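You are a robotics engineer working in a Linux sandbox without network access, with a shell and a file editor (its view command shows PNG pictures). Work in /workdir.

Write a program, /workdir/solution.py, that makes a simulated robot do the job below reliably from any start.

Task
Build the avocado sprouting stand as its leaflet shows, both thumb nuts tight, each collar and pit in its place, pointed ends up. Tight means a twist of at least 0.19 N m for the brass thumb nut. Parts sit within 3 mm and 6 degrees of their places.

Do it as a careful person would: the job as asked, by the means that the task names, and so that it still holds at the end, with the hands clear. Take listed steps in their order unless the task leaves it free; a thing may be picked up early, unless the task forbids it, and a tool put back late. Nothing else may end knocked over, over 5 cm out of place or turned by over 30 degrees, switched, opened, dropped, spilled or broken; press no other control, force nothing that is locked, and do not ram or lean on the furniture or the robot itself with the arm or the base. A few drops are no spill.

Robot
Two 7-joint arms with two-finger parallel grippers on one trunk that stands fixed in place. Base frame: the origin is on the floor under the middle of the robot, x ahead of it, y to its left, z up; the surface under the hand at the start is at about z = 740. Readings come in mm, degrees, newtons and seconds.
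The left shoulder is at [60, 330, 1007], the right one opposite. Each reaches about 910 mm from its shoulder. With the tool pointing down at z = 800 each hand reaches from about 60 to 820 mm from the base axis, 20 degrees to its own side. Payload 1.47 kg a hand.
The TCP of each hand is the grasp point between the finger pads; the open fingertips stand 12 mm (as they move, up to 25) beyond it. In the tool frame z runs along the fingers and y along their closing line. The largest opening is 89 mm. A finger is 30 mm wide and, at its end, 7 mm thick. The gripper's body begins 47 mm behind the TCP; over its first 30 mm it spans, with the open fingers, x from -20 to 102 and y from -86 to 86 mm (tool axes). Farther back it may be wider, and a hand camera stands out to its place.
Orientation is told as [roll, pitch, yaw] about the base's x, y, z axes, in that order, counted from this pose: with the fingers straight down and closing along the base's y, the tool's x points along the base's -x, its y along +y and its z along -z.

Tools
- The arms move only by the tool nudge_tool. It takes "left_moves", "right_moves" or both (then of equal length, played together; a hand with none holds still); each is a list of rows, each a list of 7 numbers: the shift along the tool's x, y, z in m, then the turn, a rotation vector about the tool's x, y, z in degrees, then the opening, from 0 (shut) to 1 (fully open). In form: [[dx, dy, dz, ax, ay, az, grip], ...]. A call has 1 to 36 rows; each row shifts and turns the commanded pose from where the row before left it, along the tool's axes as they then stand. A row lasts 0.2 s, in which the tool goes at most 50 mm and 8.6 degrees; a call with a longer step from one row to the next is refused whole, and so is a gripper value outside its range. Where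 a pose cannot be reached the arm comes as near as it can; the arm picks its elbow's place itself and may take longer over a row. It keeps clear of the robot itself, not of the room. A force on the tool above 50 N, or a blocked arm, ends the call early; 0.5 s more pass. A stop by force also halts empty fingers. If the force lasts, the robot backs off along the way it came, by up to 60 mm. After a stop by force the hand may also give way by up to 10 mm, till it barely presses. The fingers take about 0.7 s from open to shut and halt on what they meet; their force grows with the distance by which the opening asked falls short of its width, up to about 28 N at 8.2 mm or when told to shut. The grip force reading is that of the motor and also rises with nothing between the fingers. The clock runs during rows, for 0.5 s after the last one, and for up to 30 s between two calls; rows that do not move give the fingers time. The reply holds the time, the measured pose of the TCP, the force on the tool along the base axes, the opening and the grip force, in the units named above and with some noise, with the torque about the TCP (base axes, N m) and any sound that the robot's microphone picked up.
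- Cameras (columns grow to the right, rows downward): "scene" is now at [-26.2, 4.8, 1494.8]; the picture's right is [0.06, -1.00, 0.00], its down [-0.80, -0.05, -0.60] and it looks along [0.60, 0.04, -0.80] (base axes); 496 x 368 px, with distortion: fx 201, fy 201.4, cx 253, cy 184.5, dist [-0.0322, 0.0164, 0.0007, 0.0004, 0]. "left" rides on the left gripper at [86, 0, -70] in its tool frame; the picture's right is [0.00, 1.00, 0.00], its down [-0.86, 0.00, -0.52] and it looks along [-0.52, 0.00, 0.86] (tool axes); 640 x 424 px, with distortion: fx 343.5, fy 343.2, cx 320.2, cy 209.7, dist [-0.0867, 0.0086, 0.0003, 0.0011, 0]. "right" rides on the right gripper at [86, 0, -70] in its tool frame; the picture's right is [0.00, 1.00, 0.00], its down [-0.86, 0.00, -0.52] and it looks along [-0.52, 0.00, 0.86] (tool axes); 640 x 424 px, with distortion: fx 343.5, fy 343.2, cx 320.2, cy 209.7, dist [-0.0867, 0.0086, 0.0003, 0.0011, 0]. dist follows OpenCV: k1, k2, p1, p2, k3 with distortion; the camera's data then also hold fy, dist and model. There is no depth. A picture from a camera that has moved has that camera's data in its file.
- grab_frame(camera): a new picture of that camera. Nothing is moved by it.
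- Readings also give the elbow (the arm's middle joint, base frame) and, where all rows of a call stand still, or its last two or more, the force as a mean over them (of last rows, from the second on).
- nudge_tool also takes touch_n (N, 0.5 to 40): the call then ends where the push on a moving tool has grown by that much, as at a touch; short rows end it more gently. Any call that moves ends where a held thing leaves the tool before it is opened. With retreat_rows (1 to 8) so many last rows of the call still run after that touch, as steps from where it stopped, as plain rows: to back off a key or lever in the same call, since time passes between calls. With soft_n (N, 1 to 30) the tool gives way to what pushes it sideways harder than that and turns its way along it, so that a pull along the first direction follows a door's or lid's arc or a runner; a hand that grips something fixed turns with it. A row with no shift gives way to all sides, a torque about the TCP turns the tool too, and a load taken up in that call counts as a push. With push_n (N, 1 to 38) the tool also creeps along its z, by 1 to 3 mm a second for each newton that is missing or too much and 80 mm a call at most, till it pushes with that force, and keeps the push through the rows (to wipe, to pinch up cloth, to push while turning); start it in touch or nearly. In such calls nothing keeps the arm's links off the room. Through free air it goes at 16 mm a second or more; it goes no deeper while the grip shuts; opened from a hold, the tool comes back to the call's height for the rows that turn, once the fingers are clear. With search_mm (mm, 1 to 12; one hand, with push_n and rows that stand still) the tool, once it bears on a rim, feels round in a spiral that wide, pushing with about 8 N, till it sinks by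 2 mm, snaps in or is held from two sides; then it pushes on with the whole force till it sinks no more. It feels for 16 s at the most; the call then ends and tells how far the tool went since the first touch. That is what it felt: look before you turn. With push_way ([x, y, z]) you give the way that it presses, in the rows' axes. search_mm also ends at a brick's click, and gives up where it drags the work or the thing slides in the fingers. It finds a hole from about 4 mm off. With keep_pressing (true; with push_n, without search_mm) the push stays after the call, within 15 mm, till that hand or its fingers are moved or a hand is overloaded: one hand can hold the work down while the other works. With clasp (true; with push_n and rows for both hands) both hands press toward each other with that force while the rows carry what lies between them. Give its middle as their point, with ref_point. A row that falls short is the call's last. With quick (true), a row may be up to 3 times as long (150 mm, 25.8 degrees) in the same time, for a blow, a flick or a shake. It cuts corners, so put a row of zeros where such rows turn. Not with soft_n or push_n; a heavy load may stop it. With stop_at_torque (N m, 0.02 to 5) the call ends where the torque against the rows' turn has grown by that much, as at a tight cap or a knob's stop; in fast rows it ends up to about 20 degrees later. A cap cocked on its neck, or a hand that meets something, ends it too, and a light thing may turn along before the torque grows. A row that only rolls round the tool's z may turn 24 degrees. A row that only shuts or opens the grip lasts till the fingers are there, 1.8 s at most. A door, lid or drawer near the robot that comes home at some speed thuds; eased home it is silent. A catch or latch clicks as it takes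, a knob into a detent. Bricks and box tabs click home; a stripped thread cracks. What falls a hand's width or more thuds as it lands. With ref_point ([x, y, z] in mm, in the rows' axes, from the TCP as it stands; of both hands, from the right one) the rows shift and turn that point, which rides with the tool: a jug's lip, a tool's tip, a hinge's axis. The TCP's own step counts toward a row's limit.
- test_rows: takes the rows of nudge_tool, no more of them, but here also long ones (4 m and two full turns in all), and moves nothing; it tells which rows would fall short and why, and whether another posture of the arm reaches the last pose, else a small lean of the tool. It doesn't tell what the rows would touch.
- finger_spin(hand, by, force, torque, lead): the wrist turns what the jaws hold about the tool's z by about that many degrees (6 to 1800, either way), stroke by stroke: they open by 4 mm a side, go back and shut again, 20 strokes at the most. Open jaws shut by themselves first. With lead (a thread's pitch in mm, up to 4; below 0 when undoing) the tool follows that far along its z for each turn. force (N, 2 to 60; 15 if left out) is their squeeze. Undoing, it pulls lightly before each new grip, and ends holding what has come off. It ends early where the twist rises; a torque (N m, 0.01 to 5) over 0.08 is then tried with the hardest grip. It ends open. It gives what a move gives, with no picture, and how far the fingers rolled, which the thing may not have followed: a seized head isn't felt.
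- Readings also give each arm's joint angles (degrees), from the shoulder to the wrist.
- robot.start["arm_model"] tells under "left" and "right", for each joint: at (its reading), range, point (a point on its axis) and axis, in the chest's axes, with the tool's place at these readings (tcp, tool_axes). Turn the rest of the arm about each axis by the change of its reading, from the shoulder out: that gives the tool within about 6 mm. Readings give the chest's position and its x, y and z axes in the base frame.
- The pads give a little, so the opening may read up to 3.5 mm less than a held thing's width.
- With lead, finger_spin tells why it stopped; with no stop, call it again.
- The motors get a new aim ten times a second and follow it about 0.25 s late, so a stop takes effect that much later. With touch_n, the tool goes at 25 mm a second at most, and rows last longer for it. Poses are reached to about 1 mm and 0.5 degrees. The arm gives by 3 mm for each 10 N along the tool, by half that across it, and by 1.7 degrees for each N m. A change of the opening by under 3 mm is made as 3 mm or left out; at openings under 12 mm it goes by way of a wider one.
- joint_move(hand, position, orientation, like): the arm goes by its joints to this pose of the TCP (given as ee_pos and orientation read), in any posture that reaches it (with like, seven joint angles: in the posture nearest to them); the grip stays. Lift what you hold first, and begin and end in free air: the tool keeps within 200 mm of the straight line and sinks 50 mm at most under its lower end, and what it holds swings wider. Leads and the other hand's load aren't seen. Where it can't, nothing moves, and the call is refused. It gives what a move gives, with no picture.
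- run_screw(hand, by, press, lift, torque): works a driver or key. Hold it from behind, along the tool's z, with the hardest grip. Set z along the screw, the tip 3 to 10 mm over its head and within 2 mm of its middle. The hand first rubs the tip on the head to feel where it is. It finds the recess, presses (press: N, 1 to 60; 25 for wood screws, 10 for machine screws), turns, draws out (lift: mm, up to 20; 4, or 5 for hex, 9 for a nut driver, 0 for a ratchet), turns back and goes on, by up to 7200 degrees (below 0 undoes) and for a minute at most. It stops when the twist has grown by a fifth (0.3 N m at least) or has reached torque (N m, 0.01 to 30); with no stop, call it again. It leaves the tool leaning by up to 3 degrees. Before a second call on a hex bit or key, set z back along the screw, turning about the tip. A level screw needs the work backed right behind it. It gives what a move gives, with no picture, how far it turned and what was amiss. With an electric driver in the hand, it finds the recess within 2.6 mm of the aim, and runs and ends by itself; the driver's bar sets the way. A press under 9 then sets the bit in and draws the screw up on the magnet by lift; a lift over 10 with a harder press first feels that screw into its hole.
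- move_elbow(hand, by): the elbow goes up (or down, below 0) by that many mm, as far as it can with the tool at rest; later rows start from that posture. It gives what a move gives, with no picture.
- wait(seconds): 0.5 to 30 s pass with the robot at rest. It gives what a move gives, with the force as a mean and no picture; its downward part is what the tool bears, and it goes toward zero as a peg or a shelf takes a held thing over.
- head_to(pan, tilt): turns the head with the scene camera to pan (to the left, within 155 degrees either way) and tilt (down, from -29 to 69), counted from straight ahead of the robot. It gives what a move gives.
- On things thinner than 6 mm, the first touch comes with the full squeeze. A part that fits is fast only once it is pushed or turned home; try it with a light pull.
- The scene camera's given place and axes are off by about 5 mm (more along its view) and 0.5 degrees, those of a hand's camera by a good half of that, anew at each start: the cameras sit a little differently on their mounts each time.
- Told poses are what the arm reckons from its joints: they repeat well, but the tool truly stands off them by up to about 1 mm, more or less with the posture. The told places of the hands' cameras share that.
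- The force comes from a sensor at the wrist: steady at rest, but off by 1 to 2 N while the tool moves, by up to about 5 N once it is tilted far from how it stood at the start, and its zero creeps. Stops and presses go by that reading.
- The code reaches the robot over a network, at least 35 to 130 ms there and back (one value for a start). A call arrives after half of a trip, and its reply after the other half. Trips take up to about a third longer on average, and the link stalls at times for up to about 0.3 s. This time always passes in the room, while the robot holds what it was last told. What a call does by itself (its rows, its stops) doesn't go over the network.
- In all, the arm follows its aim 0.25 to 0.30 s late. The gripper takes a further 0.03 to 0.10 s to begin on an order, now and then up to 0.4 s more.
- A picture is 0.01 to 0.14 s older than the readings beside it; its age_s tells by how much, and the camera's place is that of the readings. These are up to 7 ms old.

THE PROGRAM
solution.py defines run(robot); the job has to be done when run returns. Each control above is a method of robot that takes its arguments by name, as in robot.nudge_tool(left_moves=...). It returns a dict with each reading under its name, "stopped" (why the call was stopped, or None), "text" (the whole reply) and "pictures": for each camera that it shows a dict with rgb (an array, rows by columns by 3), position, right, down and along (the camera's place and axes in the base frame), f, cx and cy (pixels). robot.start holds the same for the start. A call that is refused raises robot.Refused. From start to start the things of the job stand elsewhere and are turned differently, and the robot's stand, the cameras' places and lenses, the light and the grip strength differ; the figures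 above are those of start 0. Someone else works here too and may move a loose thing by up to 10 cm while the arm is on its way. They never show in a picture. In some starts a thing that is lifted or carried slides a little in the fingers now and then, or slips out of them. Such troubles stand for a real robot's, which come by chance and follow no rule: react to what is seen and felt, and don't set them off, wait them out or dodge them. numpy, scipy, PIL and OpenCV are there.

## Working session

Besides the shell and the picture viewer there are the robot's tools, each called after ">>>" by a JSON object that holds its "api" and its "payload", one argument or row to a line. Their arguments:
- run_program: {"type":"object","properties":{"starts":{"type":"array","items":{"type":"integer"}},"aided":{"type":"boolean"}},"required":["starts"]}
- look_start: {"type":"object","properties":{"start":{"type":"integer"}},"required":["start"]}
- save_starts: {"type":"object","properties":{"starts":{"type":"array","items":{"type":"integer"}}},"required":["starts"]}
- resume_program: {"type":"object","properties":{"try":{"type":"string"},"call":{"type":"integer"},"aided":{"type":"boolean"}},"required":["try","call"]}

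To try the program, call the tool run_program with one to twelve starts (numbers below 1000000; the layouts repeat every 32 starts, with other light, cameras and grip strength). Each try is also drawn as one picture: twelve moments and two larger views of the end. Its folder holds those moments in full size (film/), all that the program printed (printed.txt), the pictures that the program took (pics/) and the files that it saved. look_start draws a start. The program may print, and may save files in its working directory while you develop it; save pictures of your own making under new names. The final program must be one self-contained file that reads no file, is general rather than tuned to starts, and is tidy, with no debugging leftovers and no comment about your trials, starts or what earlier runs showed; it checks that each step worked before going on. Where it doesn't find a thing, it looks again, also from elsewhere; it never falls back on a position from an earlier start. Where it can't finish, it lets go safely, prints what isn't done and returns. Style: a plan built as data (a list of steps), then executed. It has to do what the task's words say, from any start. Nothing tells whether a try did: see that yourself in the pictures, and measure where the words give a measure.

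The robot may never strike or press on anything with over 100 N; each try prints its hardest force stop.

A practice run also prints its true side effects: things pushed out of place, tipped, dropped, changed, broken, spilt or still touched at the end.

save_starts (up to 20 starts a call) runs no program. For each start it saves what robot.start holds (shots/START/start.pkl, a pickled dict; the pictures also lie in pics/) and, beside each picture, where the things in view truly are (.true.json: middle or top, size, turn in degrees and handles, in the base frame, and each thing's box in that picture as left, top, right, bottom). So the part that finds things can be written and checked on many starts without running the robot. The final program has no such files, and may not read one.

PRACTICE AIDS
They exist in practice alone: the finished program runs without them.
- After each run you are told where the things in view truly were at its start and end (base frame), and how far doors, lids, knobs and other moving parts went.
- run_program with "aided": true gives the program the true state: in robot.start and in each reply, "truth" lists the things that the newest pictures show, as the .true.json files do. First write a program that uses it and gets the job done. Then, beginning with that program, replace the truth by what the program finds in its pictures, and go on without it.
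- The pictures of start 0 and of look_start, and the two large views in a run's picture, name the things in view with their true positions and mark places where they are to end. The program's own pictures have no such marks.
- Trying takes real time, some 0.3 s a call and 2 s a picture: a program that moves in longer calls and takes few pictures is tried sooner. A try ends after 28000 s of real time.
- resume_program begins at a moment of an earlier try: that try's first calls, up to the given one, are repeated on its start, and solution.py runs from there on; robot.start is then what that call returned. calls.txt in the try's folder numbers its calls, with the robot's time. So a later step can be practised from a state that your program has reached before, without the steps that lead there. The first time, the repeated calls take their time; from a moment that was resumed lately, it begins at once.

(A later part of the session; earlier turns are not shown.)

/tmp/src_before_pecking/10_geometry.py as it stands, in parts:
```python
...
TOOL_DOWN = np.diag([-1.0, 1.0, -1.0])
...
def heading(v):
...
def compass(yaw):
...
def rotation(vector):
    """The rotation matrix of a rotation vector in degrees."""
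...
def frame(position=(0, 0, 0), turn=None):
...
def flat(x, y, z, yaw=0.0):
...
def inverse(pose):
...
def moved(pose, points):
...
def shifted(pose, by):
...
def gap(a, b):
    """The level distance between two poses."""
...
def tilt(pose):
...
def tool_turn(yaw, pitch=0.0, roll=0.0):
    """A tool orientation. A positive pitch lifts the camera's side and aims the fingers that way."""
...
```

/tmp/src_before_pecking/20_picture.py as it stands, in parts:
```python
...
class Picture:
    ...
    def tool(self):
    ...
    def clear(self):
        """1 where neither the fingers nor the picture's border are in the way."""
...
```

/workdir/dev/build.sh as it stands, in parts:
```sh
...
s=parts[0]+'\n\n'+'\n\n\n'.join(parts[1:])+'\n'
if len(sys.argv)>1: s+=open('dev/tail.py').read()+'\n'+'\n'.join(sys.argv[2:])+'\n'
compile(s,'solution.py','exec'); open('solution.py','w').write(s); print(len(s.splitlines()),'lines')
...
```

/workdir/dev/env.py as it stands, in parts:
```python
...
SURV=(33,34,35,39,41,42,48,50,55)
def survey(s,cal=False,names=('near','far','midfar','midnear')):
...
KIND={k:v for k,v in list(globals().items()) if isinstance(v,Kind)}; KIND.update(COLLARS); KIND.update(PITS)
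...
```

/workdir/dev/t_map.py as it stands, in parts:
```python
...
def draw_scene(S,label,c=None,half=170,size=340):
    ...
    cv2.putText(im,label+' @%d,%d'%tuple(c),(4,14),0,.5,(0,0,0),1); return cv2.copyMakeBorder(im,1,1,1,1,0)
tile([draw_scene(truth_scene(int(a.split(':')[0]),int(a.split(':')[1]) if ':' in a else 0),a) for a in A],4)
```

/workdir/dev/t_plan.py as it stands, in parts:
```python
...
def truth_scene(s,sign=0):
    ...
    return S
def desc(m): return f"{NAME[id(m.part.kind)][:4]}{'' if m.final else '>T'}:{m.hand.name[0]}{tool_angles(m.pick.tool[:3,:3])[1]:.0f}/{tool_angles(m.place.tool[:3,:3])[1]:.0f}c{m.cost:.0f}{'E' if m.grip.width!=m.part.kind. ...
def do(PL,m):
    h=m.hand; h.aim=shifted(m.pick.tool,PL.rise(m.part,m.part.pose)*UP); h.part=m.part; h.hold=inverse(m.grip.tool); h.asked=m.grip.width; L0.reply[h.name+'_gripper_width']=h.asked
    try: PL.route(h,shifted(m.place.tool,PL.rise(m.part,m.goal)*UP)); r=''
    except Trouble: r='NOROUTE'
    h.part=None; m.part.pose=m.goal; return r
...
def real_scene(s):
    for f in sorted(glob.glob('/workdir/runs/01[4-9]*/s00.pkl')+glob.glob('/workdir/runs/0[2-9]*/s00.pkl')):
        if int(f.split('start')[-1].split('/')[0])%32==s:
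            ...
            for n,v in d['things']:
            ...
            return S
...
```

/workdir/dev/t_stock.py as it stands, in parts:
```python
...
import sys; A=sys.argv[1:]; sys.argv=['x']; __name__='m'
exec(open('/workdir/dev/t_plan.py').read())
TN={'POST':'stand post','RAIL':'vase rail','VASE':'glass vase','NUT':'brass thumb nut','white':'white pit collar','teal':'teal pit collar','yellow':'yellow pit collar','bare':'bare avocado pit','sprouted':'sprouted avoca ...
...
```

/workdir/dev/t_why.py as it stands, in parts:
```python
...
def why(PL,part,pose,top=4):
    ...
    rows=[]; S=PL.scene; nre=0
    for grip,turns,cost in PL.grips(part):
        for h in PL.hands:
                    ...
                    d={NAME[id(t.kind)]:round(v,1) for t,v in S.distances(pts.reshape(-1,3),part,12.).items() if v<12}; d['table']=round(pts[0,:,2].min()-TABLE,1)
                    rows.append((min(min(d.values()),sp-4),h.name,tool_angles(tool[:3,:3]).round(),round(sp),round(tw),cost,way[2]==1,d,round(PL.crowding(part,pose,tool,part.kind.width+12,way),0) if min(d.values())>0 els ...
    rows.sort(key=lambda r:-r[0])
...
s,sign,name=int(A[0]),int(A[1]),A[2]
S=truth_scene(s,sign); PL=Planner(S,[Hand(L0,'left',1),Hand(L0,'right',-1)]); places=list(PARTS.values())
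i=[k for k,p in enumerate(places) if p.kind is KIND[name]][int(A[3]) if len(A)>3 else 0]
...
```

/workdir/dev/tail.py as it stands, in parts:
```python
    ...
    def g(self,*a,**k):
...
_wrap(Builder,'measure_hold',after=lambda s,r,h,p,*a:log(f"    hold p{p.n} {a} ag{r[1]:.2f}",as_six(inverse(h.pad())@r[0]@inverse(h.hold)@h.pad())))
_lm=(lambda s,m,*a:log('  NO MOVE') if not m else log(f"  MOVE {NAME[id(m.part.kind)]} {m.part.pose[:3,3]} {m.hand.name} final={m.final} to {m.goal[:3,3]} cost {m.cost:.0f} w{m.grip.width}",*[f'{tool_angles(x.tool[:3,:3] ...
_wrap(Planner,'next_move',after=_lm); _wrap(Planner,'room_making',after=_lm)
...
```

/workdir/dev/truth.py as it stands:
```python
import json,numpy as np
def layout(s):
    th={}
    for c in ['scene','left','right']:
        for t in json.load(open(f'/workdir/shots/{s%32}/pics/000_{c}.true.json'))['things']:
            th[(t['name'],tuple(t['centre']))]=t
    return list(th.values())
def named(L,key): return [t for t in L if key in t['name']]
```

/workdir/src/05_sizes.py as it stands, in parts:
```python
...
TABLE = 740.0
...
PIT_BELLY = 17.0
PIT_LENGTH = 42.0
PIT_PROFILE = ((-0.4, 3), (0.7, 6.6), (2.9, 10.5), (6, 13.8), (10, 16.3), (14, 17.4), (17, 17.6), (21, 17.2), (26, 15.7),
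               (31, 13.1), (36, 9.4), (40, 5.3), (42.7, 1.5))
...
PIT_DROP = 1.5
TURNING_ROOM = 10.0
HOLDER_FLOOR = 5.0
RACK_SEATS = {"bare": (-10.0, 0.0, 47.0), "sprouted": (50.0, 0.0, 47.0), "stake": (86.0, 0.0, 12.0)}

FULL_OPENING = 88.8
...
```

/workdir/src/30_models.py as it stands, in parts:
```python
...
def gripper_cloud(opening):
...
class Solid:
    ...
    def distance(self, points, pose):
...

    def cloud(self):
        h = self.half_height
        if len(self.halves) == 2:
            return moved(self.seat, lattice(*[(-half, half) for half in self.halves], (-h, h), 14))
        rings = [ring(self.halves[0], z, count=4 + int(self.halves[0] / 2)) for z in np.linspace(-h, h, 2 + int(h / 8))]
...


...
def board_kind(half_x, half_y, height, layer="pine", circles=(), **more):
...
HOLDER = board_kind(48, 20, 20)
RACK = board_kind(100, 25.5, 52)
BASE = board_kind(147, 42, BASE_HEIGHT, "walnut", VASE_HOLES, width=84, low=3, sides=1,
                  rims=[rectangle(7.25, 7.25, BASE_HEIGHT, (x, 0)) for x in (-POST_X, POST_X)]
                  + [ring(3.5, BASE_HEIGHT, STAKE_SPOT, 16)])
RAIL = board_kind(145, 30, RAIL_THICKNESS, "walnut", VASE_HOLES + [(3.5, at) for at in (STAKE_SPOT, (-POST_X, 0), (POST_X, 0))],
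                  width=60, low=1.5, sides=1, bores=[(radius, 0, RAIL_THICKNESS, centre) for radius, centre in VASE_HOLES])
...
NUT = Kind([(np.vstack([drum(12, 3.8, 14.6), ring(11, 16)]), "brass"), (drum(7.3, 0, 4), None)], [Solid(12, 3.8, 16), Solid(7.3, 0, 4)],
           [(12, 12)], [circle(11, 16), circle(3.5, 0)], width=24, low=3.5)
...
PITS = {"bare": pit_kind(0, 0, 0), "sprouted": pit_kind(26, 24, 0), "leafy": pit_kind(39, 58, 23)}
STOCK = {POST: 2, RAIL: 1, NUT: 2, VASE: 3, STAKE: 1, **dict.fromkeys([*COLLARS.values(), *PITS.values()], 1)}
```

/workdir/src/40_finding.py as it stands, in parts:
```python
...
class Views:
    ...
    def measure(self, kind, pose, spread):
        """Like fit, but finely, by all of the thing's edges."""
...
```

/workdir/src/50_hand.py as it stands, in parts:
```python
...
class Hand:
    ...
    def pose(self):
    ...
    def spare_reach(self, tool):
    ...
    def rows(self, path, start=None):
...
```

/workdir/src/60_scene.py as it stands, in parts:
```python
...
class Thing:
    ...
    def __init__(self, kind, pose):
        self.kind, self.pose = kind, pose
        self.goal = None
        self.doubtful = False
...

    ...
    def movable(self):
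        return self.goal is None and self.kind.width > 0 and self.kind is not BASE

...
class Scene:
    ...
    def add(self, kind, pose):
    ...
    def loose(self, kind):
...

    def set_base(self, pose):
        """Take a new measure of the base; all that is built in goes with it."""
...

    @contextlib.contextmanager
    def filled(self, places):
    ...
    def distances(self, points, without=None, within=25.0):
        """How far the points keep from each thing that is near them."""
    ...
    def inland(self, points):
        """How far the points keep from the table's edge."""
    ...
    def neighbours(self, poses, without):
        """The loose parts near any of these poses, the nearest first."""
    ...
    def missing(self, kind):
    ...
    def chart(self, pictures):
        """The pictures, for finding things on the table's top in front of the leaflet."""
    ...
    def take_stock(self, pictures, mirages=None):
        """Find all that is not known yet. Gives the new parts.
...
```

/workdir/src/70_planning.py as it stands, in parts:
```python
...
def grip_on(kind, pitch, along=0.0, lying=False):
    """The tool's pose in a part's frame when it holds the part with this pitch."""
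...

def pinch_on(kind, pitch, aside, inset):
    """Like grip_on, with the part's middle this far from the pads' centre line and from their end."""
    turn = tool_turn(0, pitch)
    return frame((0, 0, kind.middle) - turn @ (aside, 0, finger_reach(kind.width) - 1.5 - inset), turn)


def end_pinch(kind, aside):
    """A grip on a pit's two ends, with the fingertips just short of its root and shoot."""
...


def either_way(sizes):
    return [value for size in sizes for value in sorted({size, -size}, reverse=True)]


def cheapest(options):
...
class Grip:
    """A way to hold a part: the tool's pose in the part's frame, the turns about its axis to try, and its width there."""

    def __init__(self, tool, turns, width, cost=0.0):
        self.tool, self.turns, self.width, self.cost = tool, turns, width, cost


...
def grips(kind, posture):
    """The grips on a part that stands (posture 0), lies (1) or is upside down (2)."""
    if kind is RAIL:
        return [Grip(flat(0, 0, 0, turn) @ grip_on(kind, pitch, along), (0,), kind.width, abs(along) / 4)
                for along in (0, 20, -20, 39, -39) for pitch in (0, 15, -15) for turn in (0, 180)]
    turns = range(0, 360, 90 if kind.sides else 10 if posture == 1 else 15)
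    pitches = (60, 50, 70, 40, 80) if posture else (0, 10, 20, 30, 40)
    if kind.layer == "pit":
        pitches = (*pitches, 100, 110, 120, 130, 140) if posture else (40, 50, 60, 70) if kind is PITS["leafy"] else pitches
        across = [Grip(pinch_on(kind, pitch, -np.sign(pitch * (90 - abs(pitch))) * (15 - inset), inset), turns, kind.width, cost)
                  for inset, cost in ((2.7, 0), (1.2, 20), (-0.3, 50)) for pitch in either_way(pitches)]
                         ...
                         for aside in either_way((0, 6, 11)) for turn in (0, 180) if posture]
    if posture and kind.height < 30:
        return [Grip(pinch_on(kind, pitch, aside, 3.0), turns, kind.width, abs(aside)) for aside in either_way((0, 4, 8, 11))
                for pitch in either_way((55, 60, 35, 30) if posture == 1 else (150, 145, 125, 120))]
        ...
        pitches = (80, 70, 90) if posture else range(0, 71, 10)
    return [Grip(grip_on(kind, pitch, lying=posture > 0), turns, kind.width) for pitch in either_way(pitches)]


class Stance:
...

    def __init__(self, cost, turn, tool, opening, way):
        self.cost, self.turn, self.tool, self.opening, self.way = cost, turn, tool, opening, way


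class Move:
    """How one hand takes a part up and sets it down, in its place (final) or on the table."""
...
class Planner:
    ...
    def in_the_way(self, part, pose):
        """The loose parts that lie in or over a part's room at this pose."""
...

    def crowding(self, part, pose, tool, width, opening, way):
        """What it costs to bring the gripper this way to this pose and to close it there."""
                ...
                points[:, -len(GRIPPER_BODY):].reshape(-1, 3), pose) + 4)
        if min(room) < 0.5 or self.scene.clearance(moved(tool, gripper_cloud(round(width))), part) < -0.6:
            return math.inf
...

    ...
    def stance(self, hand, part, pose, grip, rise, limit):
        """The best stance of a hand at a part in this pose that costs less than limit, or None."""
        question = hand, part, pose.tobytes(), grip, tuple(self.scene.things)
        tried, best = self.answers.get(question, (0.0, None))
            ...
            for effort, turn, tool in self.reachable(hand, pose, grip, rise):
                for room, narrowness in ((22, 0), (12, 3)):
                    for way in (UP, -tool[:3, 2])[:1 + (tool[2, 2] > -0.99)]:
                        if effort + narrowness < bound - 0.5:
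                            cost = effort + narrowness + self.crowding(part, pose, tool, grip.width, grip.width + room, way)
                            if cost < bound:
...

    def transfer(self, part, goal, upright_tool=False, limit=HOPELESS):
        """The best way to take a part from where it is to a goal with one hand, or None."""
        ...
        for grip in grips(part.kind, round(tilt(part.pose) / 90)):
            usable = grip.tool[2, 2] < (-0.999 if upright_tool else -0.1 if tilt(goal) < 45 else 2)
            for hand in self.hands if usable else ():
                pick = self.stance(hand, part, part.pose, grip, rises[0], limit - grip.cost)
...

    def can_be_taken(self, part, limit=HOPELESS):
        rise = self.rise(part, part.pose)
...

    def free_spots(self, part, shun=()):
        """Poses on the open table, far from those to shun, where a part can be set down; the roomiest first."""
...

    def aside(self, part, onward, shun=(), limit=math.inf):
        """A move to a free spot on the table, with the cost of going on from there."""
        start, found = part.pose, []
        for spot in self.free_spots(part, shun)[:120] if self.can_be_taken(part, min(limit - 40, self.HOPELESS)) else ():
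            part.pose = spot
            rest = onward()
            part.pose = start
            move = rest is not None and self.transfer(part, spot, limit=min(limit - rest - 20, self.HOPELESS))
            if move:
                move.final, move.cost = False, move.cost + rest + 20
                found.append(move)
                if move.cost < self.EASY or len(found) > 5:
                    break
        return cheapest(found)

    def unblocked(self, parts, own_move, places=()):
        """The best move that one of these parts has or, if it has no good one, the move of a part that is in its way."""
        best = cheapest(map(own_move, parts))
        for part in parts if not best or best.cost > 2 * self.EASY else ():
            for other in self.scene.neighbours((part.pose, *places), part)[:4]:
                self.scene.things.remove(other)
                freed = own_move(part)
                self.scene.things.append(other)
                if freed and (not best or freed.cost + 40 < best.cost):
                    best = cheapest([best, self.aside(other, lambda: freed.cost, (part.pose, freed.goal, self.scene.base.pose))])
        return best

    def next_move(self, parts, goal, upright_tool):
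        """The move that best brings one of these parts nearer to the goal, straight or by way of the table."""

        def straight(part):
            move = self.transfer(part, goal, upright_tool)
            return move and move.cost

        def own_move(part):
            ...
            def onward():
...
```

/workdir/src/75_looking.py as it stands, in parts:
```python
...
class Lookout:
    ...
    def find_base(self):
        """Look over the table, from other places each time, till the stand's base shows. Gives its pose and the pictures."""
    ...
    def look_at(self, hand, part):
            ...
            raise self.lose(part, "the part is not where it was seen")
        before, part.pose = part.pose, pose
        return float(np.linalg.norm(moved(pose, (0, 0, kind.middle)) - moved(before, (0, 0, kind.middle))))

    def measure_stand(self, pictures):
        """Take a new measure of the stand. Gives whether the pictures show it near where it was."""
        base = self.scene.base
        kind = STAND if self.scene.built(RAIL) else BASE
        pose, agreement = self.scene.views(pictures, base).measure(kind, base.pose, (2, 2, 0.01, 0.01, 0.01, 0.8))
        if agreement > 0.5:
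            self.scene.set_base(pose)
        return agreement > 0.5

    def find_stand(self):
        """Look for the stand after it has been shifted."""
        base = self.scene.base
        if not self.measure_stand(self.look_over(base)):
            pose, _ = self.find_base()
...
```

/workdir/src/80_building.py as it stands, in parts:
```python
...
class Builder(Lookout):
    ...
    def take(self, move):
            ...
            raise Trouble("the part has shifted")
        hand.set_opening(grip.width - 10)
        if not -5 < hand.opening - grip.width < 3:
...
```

```bash
cd /workdir && grep -v "study\|meas " runs/016_start46/log.txt | cut -c1-190 | head -60; grep -c TROUBLE runs/016_start46/log.txt
```

```text
  MOVE leafy [ 699.1 -249.1  758.9] right final=False to [388.  268.  757.5] cost 70 w42.0 [173.  20.  -3.] c6 [-45.  10.   0.] c4
  #1 t78 l nudge_ n16  p[ 338.3  469.4 1071.1] a[-160.    15.2   -0.2] F[-0.4  0.5 -0.1] w88.8  q[ 126   49 -163  141   19   72  -24]
  #2 t82 r nudge_ n16  p[ 668.8 -270.5  832.1] a[173.6  19.8  -2.8] F[ 0.9 -0.8 -0.2] w64.0  q[-128  -39  129  110   52   32  -22]
  #4 t83 r nudge_ n1  p[ 673.7 -270.   818.6] a[173.2  19.8  -2.3] F[ 0.5 -0.8 -0.1] w64.0  
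  #5 t85 r nudge_ n1 {'touch_n': 6} p[ 687.6 -269.7  781.8] a[173.2  19.9  -2.3] F[ 0.9 -0.8  0. ] w64.0  
  #7 t87 r nudge_ n2  p[ 688.8 -269.5  786.8] a[173.1  20.6  -2.3] F[-2.8 -0.5  8.1] w34.0  
  #8 t90 r nudge_ n2  p[ 689.1 -270.2  790.7] a[173.1  20.8  -2.2] F[ 0.5 -1.3  0.1] w64.0  
TROUBLE the fingers did not close on the part
  #9 t91 r nudge_ n3  p[ 668.8 -270.9  833.2] a[173.6  20.   -2.1] F[ 0.6 -0.7  0.1] w64.0  
  #10 t96 r nudge_ n16  p[ 340.4 -470.1 1069.6] a[160.   15.3  -0.3] F[ 0.  -0.9 -0.1] w64.0  q[-63 -51  23 141  25  75 -30]
  #11 t97 l nudge_ n5  p[ 411.5  329.4 1046.3] a[-179.7   31.1   -0.3] F[-0.9  0.7 -0.5] w88.8  
  #12 t103 l joint_ n0  p[ 411.6  329.3 1045.4] a[179.8  31.2  -0. ] F[-0.6  0.5 -0.2] w88.8  
  #13 t105 l nudge_ n4  p[ 372.3  390.  1046.1] a[-179.8   30.8   -0.1] F[-0.7  0.5 -0.1] w88.8  
  #15 t107 l nudge_ n9  p[ 662.7  390.7 1045.3] a[-179.8   30.7   -0.2] F[-0.7  0.7 -0.4] w88.8  q[  4   4 -11 111   7  34 -11]
  #17 t110 l nudge_ n9  p[ 611.8  110.8 1045.6] a[-180.    30.8   -0. ] F[-0.8  0.7  0. ] w88.8  q[ 21   3   4 111 -20  39  38]
  #19 t113 l nudge_ n7  p[ 371.9  111.8 1044.4] a[-179.9   31.3    0.1] F[-1.   0.5 -0.4] w88.8  
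  #21 t116 l nudge_ n10  p[ 340.3  467.8 1069.8] a[-160.1   15.1    0.2] F[-0.5  0.2 -0.1] w88.8  q[ 12 -53 -26 141 -24  75  17]
  #22 t118 r nudge_ n5  p[ 371.6 -390.2 1044.9] a[179.7  31.   -0.1] F[ 0.8 -1.4  0.3] w88.8  
  #24 t121 r nudge_ n9  p[ 661.9 -389.9 1045.2] a[180.   30.9   0.1] F[ 0.6 -1.3  0.1] w88.8  q[-72   9  68 112 -10  34   0]
  #26 t124 r nudge_ n9  p[ 612.8 -110.8 1044.9] a[179.7  30.9   0.2] F[ 0.7 -1.5  0.4] w88.8  q[-45  10  74 110 -35  43  47]
  #28 t126 r nudge_ n7  p[ 371.9 -110.4 1045.8] a[180.   31.3  -0.3] F[ 0.8 -1.   0. ] w88.8  
STOCK [('LEAFLET', 805, -58, 740), ('BASE', 633, -69, 740), ('RAIL', 439, -116, 751), ('POST', 534, 190, 745), ('POST', 546, 135, 745), ('HOLDER', 540, 163, 740), ('RACK', 746, -348, 740), (
  #30 t131 r nudge_ n19  p[ 701.3 -295.7  856.6] a[83.3 -0.   0.2] F[-0.2 -0.1  0.1] w88.8  q[-142  -54  124   76   45   73   77]
  #32 t136 r nudge_ n19  p[ 411.7 -329.7 1045.4] a[180.   30.9   0. ] F[ 0.7 -1.1  0.1] w88.8  q[-23 -53  19 155  25  48 -20]
  #33 t137 r joint_ n0  p[ 411.7 -328.5 1045.6] a[179.9  30.8   0. ] F[ 0.8 -1.4  0. ] w88.8  
  #34 t140 r nudge_ n13  p[ 702.  -295.8  858.8] a[-176.7    0.3    0.1] F[-0.1 -0.2  0.9] w88.8  q[ 2 40  2 79 -1 62  0]
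  #36 t144 r nudge_ n15  p[ 702.3 -296.2  837.4] a[-77.    0.1   0.1] F[ 0.3 -0.5  0.1] w88.8  q[-11  43  19  79 -15  60 -92]
EXAMINED leafy True [ 700.5 -252.1  757.8] [-0. -1. -0.] TRUE t92 [702.0, -293.0, 756.0]
  MOVE leafy [ 700.5 -252.1  757.8] right final=False to [388.  268.  757.5] cost 74 w42.0 [179.  10.  -2.] c4 [-45.  -0.   0.] c4
  #38 t151 r nudge_ n15  p[ 680.8 -275.4  835.7] a[179.2  10.   -2.1] F[ 0.  -0.8  0.3] w64.0  q[  2  31   3 100  -1  39   6]
  #40 t152 r nudge_ n1  p[ 684.7 -275.4  823.5] a[178.8  10.   -2.1] F[ 0.4 -0.8 -0.2] w64.0  
  #41 t154 r nudge_ n1 {'touch_n': 6} p[ 691.8 -274.5  783.5] a[178.7  10.   -2.6] F[ 0.4 -1.   0.5] w64.0  
  #43 t157 r nudge_ n2  p[ 694.2 -273.   793.6] a[178.7  10.8  -2.6] F[-0.4 -0.7  6.6] w24.4 STOP row 2: the held thing left the tool 
  #44 t158 r nudge_ n2  p[ 692.1 -274.2  786.3] a[178.8  10.2  -2.6] F[ 0.4 -1.1  0.2] w64.0  
TROUBLE the fingers did not close on the part
  #45 t159 r nudge_ n3  p[ 682.7 -276.3  839.6] a[178.7   9.9  -2.6] F[ 0.5 -0.8  0. ] w64.0  
  #46 t164 r nudge_ n16  p[ 341.9 -470.1 1071.6] a[160.   15.1  -0.1] F[ 0.4 -0.7 -0.1] w64.0  q[-14 -46 -10 141  -7  69   0]
  #47 t167 l nudge_ n7  p[ 452.2  279.5 1046.4] a[179.7  31.1  -0. ] F[-0.9  0.5  0. ] w88.8  
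  #49 t170 l nudge_ n9  p[ 742.1  279.8 1045.4] a[179.7  31.   -0.1] F[-0.1  0.6 -0.6] w88.8  q[ 24  20 -23  92   9  39  -1]
  #51 t173 l nudge_ n9  p[ 693.8    1.  1046.8] a[-179.9   31.2    0.2] F[-0.5  0.8 -0.2] w88.8  q[ 49  30 -24  77  -4  48  33]
  #53 t176 l nudge_ n7  p[ 452.2   -1.2 1046.7] a[-179.9   31.2    0.3] F[-0.4  0.6 -0.2] w88.8  
  #55 t180 l nudge_ n13  p[ 339.5  470.5 1070.5] a[-160.    14.8    0.1] F[-0.4  0.  -0.2] w88.8  q[ 44 -70 -37 137 -45  92  38]
  #56 t182 r nudge_ n7  p[ 452.4 -279.9 1047. ] a[179.8  30.8   0.1] F[ 0.9 -1.3  0.1] w88.8  
  #58 t185 r nudge_ n9  p[ 741.9 -280.  1047.2] a[-179.7   31.     0.1] F[ 0.8 -1.3  0.3] w88.8  q[-2 19  8 92 -8 39  9]
  #60 t188 r nudge_ n9  p[ 692.    -0.1 1046. ] a[-179.9   31.    -0.1] F[ 0.9 -1.1  0.2] w88.8  q[ 25  28   8  77 -26  51  44]
  #62 t190 r nudge_ n7  p[ 451.8    0.  1045.8] a[-179.9   31.1   -0.1] F[ 1.  -1.1  0.4] w88.8  
STOCK [('LEAFLET', 805, -58, 740), ('BASE', 633, -69, 740), ('RAIL', 439, -116, 751), ('POST', 534, 190, 745), ('POST', 546, 135, 745), ('HOLDER', 540, 163, 740), ('RACK', 746, -348, 740), (
  #64 t195 r nudge_ n18  p[ 702.5 -298.7  867.8] a[82.7 -0.1 -0.2] F[ 0.1 -0.5  0.6] w88.8  q[ 6 39 -5 78  4 63 98]
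  #66 t198 r nudge_ n15  p[ 701.1 -299.   856.7] a[-177.1    0.1    0.1] F[-0.2 -0.7  0.1] w88.8  q[-6 40 12 79 -9 62  5]
  #68 t202 r nudge_ n15  p[ 701.7 -297.9  837.4] a[-77.2  -0.    0.1] F[ 0.2 -0.5  0.5] w88.8  q[-17  45  28  79 -22  62 -88]
EXAMINED leafy True [ 703.2 -253.4  759. ] [-0. -1. -0.] TRUE t92 [704.0, -294.0, 756.0]
  MOVE leafy [ 703.2 -253.4  759. ] right final=False to [388.  268.  757.5] cost 78 w42.0 [178.  10.  -3.] c8 [-45.  -0.   0.] c4
  #70 t209 r nudge_ n15  p[ 682.7 -277.8  837.4] a[178.    9.8  -2.8] F[ 0.4 -0.6  0.1] w64.0  q[ -6  32  12 100  -7  40  10]
  #72 t211 r nudge_ n1  p[ 686.2 -277.1  822.6] a[178.1   9.8  -2.8] F[ 0.6 -0.8 -0.1] w64.0  
  #73 t213 r nudge_ n1 {'touch_n': 6} p[ 693.6 -275.7  783.4] a[178.    9.8  -2.8] F[ 0.5 -0.7  0.1] w64.0  
  #75 t216 r nudge_ n2  p[ 695.  -275.5  789.4] a[178.4  10.6  -2.8] F[ 0.8 -0.6  4.5] w32.9  
  #76 t217 r nudge_ n2  p[ 694.7 -275.4  789.2] a[178.5  10.6  -2.8] F[ 0.6 -1.  -0.2] w64.3  
TROUBLE the fingers did not close on the part
  #77 t219 r nudge_ n3  p[ 683.6 -278.2  836.3] a[178.3  10.1  -2.8] F[ 0.5 -0.7  0.1] w64.3  
  #78 t223 r nudge_ n16  p[ 341.2 -470.7 1070.6] a[160.2  14.8  -0. ] F[ 0.4 -0.6 -0.3] w64.3  q[-24 -45  -3 141  -1  69  -6]
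5
```

```bash
cd /workdir
python - <<'E'
s=open('src/70_planning.py').read()
a=s.index('def end_pinch'); b=s.index('def either_way')
s=s[:a]+s[b:]
a=s.index('        across = [Grip'); b=s.index('    if posture and kind.height < 30')
s=s[:a]+'''        return [Grip(pinch_on(kind, pitch, -np.sign(pitch * (90 - abs(pitch))) * (15 - inset), inset), turns, cost)
                for inset, cost in ((2.7, 0), (1.2, 20), (-0.3, 50)) for pitch in either_way(pitches)]
'''+s[b:]
s=s.replace('''try, and its width there."""

    def __init__(self, tool, turns, width, cost=0.0):
        self.tool, self.turns, self.width, self.cost = tool, turns, width, cost
''','''try and a cost of its own."""

    def __init__(self, tool, turns, cost=0.0):
        self.tool, self.turns, self.cost = tool, turns, cost
''').replace("(0,), kind.width, abs(along) / 4","(0,), abs(along) / 4").replace("turns, kind.width, abs(aside))","turns, abs(aside))").replace("turns, kind.width) for","turns) for")
s=s.replace("def crowding(self, part, pose, tool, width, opening, way)","def crowding(self, part, pose, tool, opening, way)").replace("gripper_cloud(round(width))","gripper_cloud(round(part.kind.width))")
s=s.replace("""                for room, narrowness in ((22, 0), (12, 3)):
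""","""                for room, narrowness in ((22, 0), (12, 3)):
                    opening = min(part.kind.width + room, FULL_OPENING)
""").replace("grip.width, grip.width + room, way","opening, way").replace("grip.width + room","opening")
s=s.replace("""    if kind is RAIL:
        return [Grip(flat(0, 0, 0, turn) @ grip_on(kind, pitch, along), (0,), abs(along) / 4)
                for along in (0, 20, -20, 39, -39) for pitch in (0, 15, -15) for turn in (0, 180)]
""","""    if kind in (RAIL, RACK, BASE):
        return [Grip(flat(0, 0, 0, turn) @ grip_on(kind, pitch, along), (0,), abs(along) / 4)
                for along in either_way((0, 20, 39) if kind is RAIL else (0, 20, 40, 60, 80))
                for pitch in (0, 15, -15) for turn in (0, 180)]
""")
a=s.index('    def can_be_taken'); b=s.index('    def free_spots')
s=s[:a]+'''    def hardship(self, part, limit=HOPELESS):
        """What it costs at the least to take a part up; the limit if that is not less."""
        rise = self.rise(part, part.pose)
        for grip in () if self.in_the_way(part, part.pose) else grips(part.kind, round(tilt(part.pose) / 90)):
            for hand in self.hands:
                stance = self.stance(hand, part, part.pose, grip, rise, limit - grip.cost)
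                limit = grip.cost + stance.cost if stance else limit
        return limit

    def can_be_taken(self, part, limit=HOPELESS):
        return self.hardship(part, limit) < limit

    def shove(self, board, measure, worth):
        """The slide of a board that brings a measure of hardship lowest, if that is under worth; or None."""
        start, load = board.pose, [board, *self.scene.riders(board)]
        cloud = moved(start, board.kind.solids[0].cloud(5))
        present = self.scene.distances(cloud, board)
        best = None
        for length, way in itertools.product((SHOVE / 2, SHOVE), range(0, 360, 30)):
            step = length * compass(way)
            goal = shifted(start, step)
            swept = self.scene.distances(np.vstack([cloud + step * share for share in (0.25, 0.5, 0.75, 1)]), board)
            if (gap(goal, board.home) < SHOVE + 1 and self.scene.inland(goal[None, :3, 3]) > 50
                    and all(room > min(present.get(thing, 4), 4) - 0.5 for thing, room in swept.items() if thing not in load)):
                with self.scene.carried(board, goal):
                    rest = measure(worth) + length / 4
                move = rest < worth and self.slide(board, goal)
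                if move:
                    best, worth, move.final, move.cost = move, rest, False, move.cost + rest
        return best

    def slide(self, board, goal):
        """The best way to grip a board and slide it to a goal, or None."""
        best, limit = None, self.HOPELESS
        for grip in grips(board.kind, 0):
            for hand in self.hands:
                pick = self.stance(hand, board, board.pose, grip, 0, limit - grip.cost)
                with self.scene.carried(board, goal):
                    place = pick and self.stance(hand, board, goal, grip, 0, limit - grip.cost - pick.cost)
                if place:
                    best = Move(board, goal, hand, grip, pick, place)
                    limit = best.cost
        return best

'''+s[b:]
s=s.replace("question = hand, part, pose.tobytes(), grip, tuple(self.scene.things)","question = hand, part, pose.tobytes(), grip, tuple(thing.pose.tobytes() for thing in self.scene.things if thing is not part)")
s=s.replace("""self.scene.base.pose))])
        return best
""","""self.scene.base.pose))])
            present = self.hardship(part)
            for board in self.scene.boards(part) if present > self.EASY and (not best or best.part is part) else ():
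                best = self.shove(board, lambda limit: self.hardship(part, limit), present - 30) or best
        return best
""")
s=s.replace("""        base = self.scene.base
        self.answers.clear()
""","""        base = self.scene.base
        self.answers.clear()

        def remoteness(_):
            tools = [base.pose @ place.goal @ frame((0, 0, 30), TOOL_DOWN) for place in places if place.kind is NUT]
            return 4 * max(0.0, 40 - min(max(hand.spare_reach(tool) for hand in self.hands) for tool in tools))

        nearer = remoteness(0) > 120 and self.shove(base, remoteness, remoteness(0))
        if nearer:
            return nearer
""")
open('src/70_planning.py','w').write(s)

s=open('src/60_scene.py').read()
s=s.replace("""        self.kind, self.pose = kind, pose
""","""        self.kind, self.pose, self.home = kind, pose, pose
""")
s=s.replace("return self.goal is None and self.kind.width > 0 and self.kind is not BASE","return self.goal is None and self.kind in STOCK")
a=s.index('    def set_base'); b=s.index('    @contextlib.contextmanager')
s=s[:a]+'''    def riders(self, board):
        """The things that are built into the base or stand in the rack."""
        if board is self.base:
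            return [thing for thing in self.things if thing.goal is not None]
        return [thing for thing in self.things if thing is not board and board.kind is RACK
                and RACK.solids[0].distance(thing.pose[None, :3, 3], board.pose) < -2]

    def carry(self, thing, pose):
        """Give a thing a new pose; all that rides on it goes along."""
        change = pose @ inverse(thing.pose)
        for rider in self.riders(thing):
            rider.pose = change @ rider.pose
        thing.pose = pose

    @contextlib.contextmanager
    def carried(self, board, pose):
        """The scene as it would be with a board at another pose."""
        poses = {thing: thing.pose for thing in self.things}
        self.carry(board, pose)
        try:
            yield
        finally:
            for thing, before in poses.items():
                thing.pose = before

    def boards(self, part):
        """The boards near a part that can be slid away from it."""
        near = self.distances(moved(part.pose, [(0, 0, part.kind.middle)]), part, 110.0)
        return [thing for thing, distance in near.items() if thing.kind in (BASE, RACK) and 0 < distance < 110]

'''+s[b:]
open('src/60_scene.py','w').write(s)
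s=open('src/75_looking.py').read()
s=s.replace("self.scene.set_base(","self.scene.carry(base, ")
s=s.replace("""        before, part.pose = part.pose, pose
""","""        before = part.pose
        self.scene.carry(part, pose)
""")
open('src/75_looking.py','w').write(s)
s=open('src/80_building.py').read()
s=s.replace("grip.width","part.kind.width")
open('src/80_building.py','w').write(s)
s=open('src/30_models.py').read()
s=s.replace("RACK = board_kind(100, 25.5, 52)","RACK = board_kind(100, 25.5, 52, width=51, low=40)")
s=s.replace("def cloud(self):","def cloud(self, spacing=14):").replace("(-h, h), 14))","(-h, h), spacing))")
open('src/30_models.py','w').write(s)
s=open('src/05_sizes.py').read()
s=s.replace("PIT_LENGTH = 42.0\n","").replace("TURNING_ROOM = 10.0\n","TURNING_ROOM = 10.0\nSHOVE = 40.0\n")
open('src/05_sizes.py','w').write(s)
s=open('dev/t_plan.py').read()
s=s.replace("h.asked=m.grip.width","h.asked=m.part.kind.width").replace("{'E' if m.grip.width!=m.part.kind.width else ''}","")
s=s.replace("def do(PL,m):\n","def do(PL,m):\n    if m.part.kind in (RACK,BASE):\n        d=(m.goal-m.part.pose)[:2,3].round(); PL.scene.carry(m.part,m.goal); return str(d)\n")
open('dev/t_plan.py','w').write(s)
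s=open('dev/tail.py').read()
s=s.replace(" w{m.grip.width}","")
open('dev/tail.py','w').write(s)
E
(timeout 560 python dev/t_plan.py 4 8 14 22 30 12 > /tmp/p0.txt 2>&1 &) ; timeout 560 python dev/t_plan.py 3 7 9 13 15 21 23 > /tmp/p1.txt 2>&1; sleep 5; cat /tmp/p0.txt /tmp/p1.txt | sort -n | cut -c1-200
```

```text
3 R ROOM BASE>T:l0/0c15[-35.  20.] leaf>T:l9/10c103 leaf:r-30/60c58 [18s max 8]
4 R ROOM RACK>T:r0/0c99[-40.   0.] ROOM leaf>T:r10/10c163 leaf:l-30/60c59 [41s max 1]
7 R noteal RACK>T:r-0/-0c24[-35.  20.] leaf>T:r13/20c93 leaf:l-30/60c60 [21s max 13]
8 R RACK>T:r-0/-0c23[-40.   0.] leaf:r-26/70c82 [56s max 46]
9 T FAIL leafy [27s max 9]
13 R ROOM BASE>T:l0/0c18[-40.   0.] leaf>T:r8/10c97 leaf:r-30/60c57 [41s max 6]
14 R ROOM RACK>T:r0/0c26[ 20. -35.] leaf>T:r7/10c87 leaf:r-30/60c57 [40s max 6]
15 R ROOM RACK>T:r0/0c75[-40.   0.] leaf>T:r7/10c115 leaf:r-30/60c58 [27s max 7]
21 R noNUT FAIL white RACK>T:r-0/-0c15[20.  0.] leaf:r-19/70c77 [57s max 47]
22 R nowhite RACK>T:r0/0c28[-20.   0.] leaf:r34/-60c77 [66s max 52]
23 T FAIL yellow leaf>T:r10/10c81 leaf:r-30/60c58 STAK:l60/60c70 [27s max 14]
```

```bash
cd /workdir && cat /tmp/p0.txt | tail -2; python - <<'E'
s=open('src/70_planning.py').read()
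a=s.index('    def aside'); b=s.index('    def next_move')
s=s[:a]+'''    def aside(self, part, onward, shun=(), limit=math.inf):
        """A move to a free spot on the table, with the cost of going on from there; None if that is not under the limit."""
        start, found, least = part.pose, [], self.hardship(part) + 20
        for spot in self.free_spots(part, shun)[:120] if least < min(limit, self.HOPELESS) else ():
            part.pose = spot
            rest = onward()
            part.pose = start
            move = rest is not None and self.transfer(part, spot, limit=min(limit - rest - 20, self.HOPELESS))
            if move:
                move.final, move.cost = False, move.cost + rest + 20
            if move or rest is not None and least + rest > limit - 20:
                found.append(move)
            if len(found) > 5 or move and move.cost < self.EASY:
                break
        return cheapest(found)

    def unblocked(self, parts, own_move, places=(), depth=2):
        """The best move that one of these parts has or, if it has no good one, the move of a thing that is in its way."""
        best = cheapest(map(own_move, parts))
        for part in parts if depth and (not best or best.cost > 2 * self.EASY) else ():
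            for other in self.scene.neighbours((part.pose, *places), part)[:4]:
                self.scene.things.remove(other)
                freed = own_move(part)
                self.scene.things.append(other)
                if freed and (not best or freed.cost + 40 < best.cost):
                    shun = part.pose, freed.goal, self.scene.base.pose
                    best = cheapest([best, self.unblocked([other], lambda thing: self.aside(thing, lambda: freed.cost, shun),
                                                          depth=0 if best else depth - 1)])
            present = self.hardship(part)
            for board in self.scene.boards(part) if present > self.EASY and (not best or best.part is part) else ():
                best = self.shove(board, lambda limit: self.hardship(part, limit), present - 30) or best
        return best

'''+s[b:]
s=s.replace("rest = measure(worth) + length / 4","rest = measure(worth) + length / 4 + max(0.0, 150 - self.scene.inland(goal[None, :3, 3])) / 5")
open('src/70_planning.py','w').write(s)
E
cat > dev/mk_scenes.py <<'E'
exec(open('/workdir/dev/env.py').read())
NAME={id(v):k for k,v in KIND.items()}
for s in SURV:
    P=survey(s,True,('near','far','midfar','midnear','spin0','spin1','spin2','spin3')); S=Scene(); b=S.chart(P).find_base()[0]; S.base=S.add(BASE,flat(*b[:2,3],TABLE,heading(b[:,0]))); S.take_stock(P)
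    os.makedirs(f'/workdir/runs/019x_start{s}',exist_ok=True)
    pickle.dump(dict(table=S.table,things=[(NAME[id(t.kind)],dict(pose=t.pose)) for t in S.things]),open(f'/workdir/runs/019x_start{s}/s00.pkl','wb'))
    l=S.loose(PITS['leafy']); print(s,s%32,[NAME[id(k)] for k in STOCK if S.missing(k)],[(moved(t.pose,(0,0,17)).round(),round(heading(t.pose[:3,2]))) for t in l])
E
python dev/mk_scenes.py; mkdir -p scenes; mv runs/019x_* scenes/; sed -i "s#glob.glob('/workdir/runs/0\[2-9\]\*/s00.pkl'))#glob.glob('/workdir/runs/0[2-9]*/[rs]00.pkl')+glob.glob('/workdir/scenes/*/s00.pkl'))#" dev/t_plan.py
(timeout 400 python dev/t_plan.py 9 21 16 30 > /tmp/p0.txt 2>&1 &) ; timeout 400 python dev/t_plan.py 23 10 18 8 14 1 2 > /tmp/p1.txt 2>&1; sleep 5; cat /tmp/p0.txt /tmp/p1.txt | sort -n | cut -c1-200
```

```text
14 R ROOM RACK>T:r0/0c26[ 20. -35.] leaf>T:r7/10c87 leaf:r-30/60c57 [40s max 6]
22 R nowhite RACK>T:r0/0c28[-20.   0.] leaf:r34/-60c77 [66s max 52]
33 1 [] [(array([763., 139., 759.]), -92)]
34 2 [] [(array([ 487., -286.,  759.]), 55)]
35 3 [] [(array([707., 162., 764.]), -20)]
39 7 ['teal'] [(array([ 783., -424.,  758.]), -82)]
41 9 [] [(array([ 695., -257.,  758.]), 114)]
42 10 [] [(array([ 922., -190.,  758.]), 49)]
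48 16 [] [(array([ 828., -438.,  757.]), 114)]
50 18 ['white'] [(array([ 642., -349.,  758.]), 94)]
55 23 ['white'] [(array([584., -97., 759.]), 165)]
1 R leaf:l-19/70c82 [8s max 5]
2 R leaf:r-32/60c57 [5s max 1]
8 R RACK>T:r-0/-0c24[ 0. 20.] leaf:r-26/70c75 [17s max 8]
9 R FAIL teal RACK>T:r0/0c24[17. 10.] leaf>T:r-14/-10c87 leaf:r-30/60c57 [22s max 7]
10 R FAIL leafy [4s max 1]
14 R ROOM RACK>T:r0/0c36[ 20. -35.] leaf>T:r7/10c87 leaf:r-30/60c57 [41s max 6]
16 R ROOM BASE>T:r15/15c50[20.  0.] NUT>T:l30/30c47 leaf:r24/-70c86 [9s max 5]
18 R nowhite leaf>T:r-6/-10c82 leaf:l-30/60c58 [10s max 6]
21 R noNUT FAIL white RACK>T:r-0/-0c18[20.  0.] leaf:r-19/70c77 [18s max 8]
23 R ROOM leaf>T:l4/10c81 FAIL RAIL nowhite leaf:l30/-60c59 STAK:l60/60c67 [11s max 1]
30 T ROOM BASE>T:l0/0c41[-35.  20.] whit>T:r20/20c37 bare:r40/40c47 spro:r30/30c78 leaf:l20/-70c71 FAIL STAKE [32s max 19]
```

```bash
cd /workdir && python - <<'E'
s=open('src/70_planning.py').read()
s=s.replace('''def pinch_on(kind, pitch, aside, inset):
    """Like grip_on, with the part's middle this far from the pads' centre line and from their end."""
    turn = tool_turn(0, pitch)
''','''def pinch_on(kind, pitch, aside, inset, skew=0.0):
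    """Like grip_on, with the part's middle this far from the pads' centre line and from their end."""
    turn = rotation((skew, 0, 0)) @ tool_turn(0, pitch)
''')
s=s.replace('''(15 - inset), inset), turns, cost)
                for inset, cost in ((2.7, 0), (1.2, 20), (-0.3, 50)) for pitch in either_way(pitches)]
''','''(15 - inset), inset, skew), turns, cost + abs(skew))
                for inset, skews, cost in ((2.7, (0,), 0), (1.2, (0,), 20), (2.7, (15, 30), 10), (-0.3, (0,), 50))
                for skew in either_way(skews) if posture or not skew for pitch in either_way(pitches)]
''').replace("100, 110, 120, 130, 140) if","100, 110, 120, 130, 140, 150) if")
s=s.replace("""            usable = grip.tool[2, 2] < (-0.999 if upright_tool else -0.1 if tilt(goal) < 45 else 2)
""","""            usable = tilt(goal) > 45 or grip.tool[2, 2] < (-0.999 if upright_tool else -0.1) and abs(grip.tool[2, 1]) < 0.1
""")
open('src/70_planning.py','w').write(s)
s=open('dev/t_why.py').read()
s=s.replace("for grip,turns,cost in PL.grips(part):","for grip,turns,cost in [(g.tool,g.turns,g.cost) for g in grips(part.kind,round(tilt(part.pose)/90))]:").replace("S=truth_scene(s,sign);","S=real_scene(s) or truth_scene(s,sign);")
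s=s.replace("rows.append((min(min(d.values()),sp-4),","d={k:float(v) for k,v in d.items()}; rows.append((round(min(min(d.values()),sp-4),1),").replace("way[2]==1","int(way[2]==1)")
open('dev/t_why.py','w').write(s)
s=open('dev/t_map.py').read()
s=s.replace("draw_scene(truth_scene(int(a.split(':')[0]),int(a.split(':')[1]) if ':' in a else 0),a)","draw_scene(real_scene(int(a)) or truth_scene(int(a),0),a,half=230)")
open('dev/t_map.py','w').write(s)
E
python dev/t_map.py 9 21 23 30; for a in "23 0 RAIL" "9 0 teal" "10 0 leafy"; do echo "## $a"; python dev/t_why.py $a | head -7; done 2>&1 | cut -c1-200
```

```text
## 23 0 RAIL
base [637.5   91.41 740.  ] -90.94873926369198
rise 10 inway [] at [ 511.94 -195.01  753.97]
   (0.1, 'right', array([155.,   0., -27.]), 320, 28, 0.0, 1, {'table': 0.1}, inf)
   (0.1, 'right', array([155.,   0., -27.]), 320, 28, 0.0, 0, {'table': 0.1}, inf)
   (0.1, 'right', array([155.,   0., -27.]), 337, 30, 5.0, 1, {'table': 0.1}, inf)
   (0.1, 'right', array([155.,   0., -27.]), 337, 30, 5.0, 0, {'table': 0.1}, inf)
rise 30 inway [] at [637.5   91.41 820.  ]
## 9 0 teal
base [645.63  39.67 740.  ] -89.99673730872603
rise 38 inway ['leafy'] at [ 614.05 -166.13  740.05]
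   (7.4, 'left', array([180.,  20.,  -0.]), 39, 47, 0.0, 0, {'BASE': 11.8, 'RAIL': 7.5, 'table': 7.4}, 4.0)
   (7.4, 'right', array([180.,  20.,  -0.]), 223, 19, 0.0, 0, {'BASE': 11.8, 'RAIL': 7.5, 'table': 7.4}, 4.0)
   (7.4, 'left', array([ -0., -20.,   0.]), 39, 133, 0.0, 0, {'BASE': 11.8, 'RAIL': 7.5, 'table': 7.4}, 4.0)
   (7.1, 'left', array([180.,  30.,  -0.]), 63, 49, 0.0, 0, {'BASE': 11.8, 'RAIL': 8.8, 'table': 7.1}, 2.0)
rise 18 inway [] at [645.63  39.67 848.  ]
## 10 0 leafy
base [645.84  40.52 740.  ] -89.9739181100892
rise 114 inway [] at [ 910.97 -203.09  758.02]
   (-3.4, 'right', array([ 90.,  -0., -42.]), 12, 101, 40, 0, {'LEAFLET': -3.0, 'table': -3.4}, None)
   (-3.6, 'right', array([ 90.,  -0., -42.]), 12, 101, 40, 1, {'LEAFLET': -3.6, 'table': -3.4}, None)
   (-3.8, 'right', array([-147.,   41.,   -0.]), 1, 30, 25, 1, {'LEAFLET': -3.8, 'STAKE': 5.2, 'table': -0.8}, None)
   (-3.8, 'right', array([-147.,   41.,   -0.]), 1, 30, 25, 0, {'LEAFLET': -3.8, 'STAKE': 3.5, 'table': -0.8}, None)
rise 114 inway [] at [ 910.97 -203.09  758.02]
```

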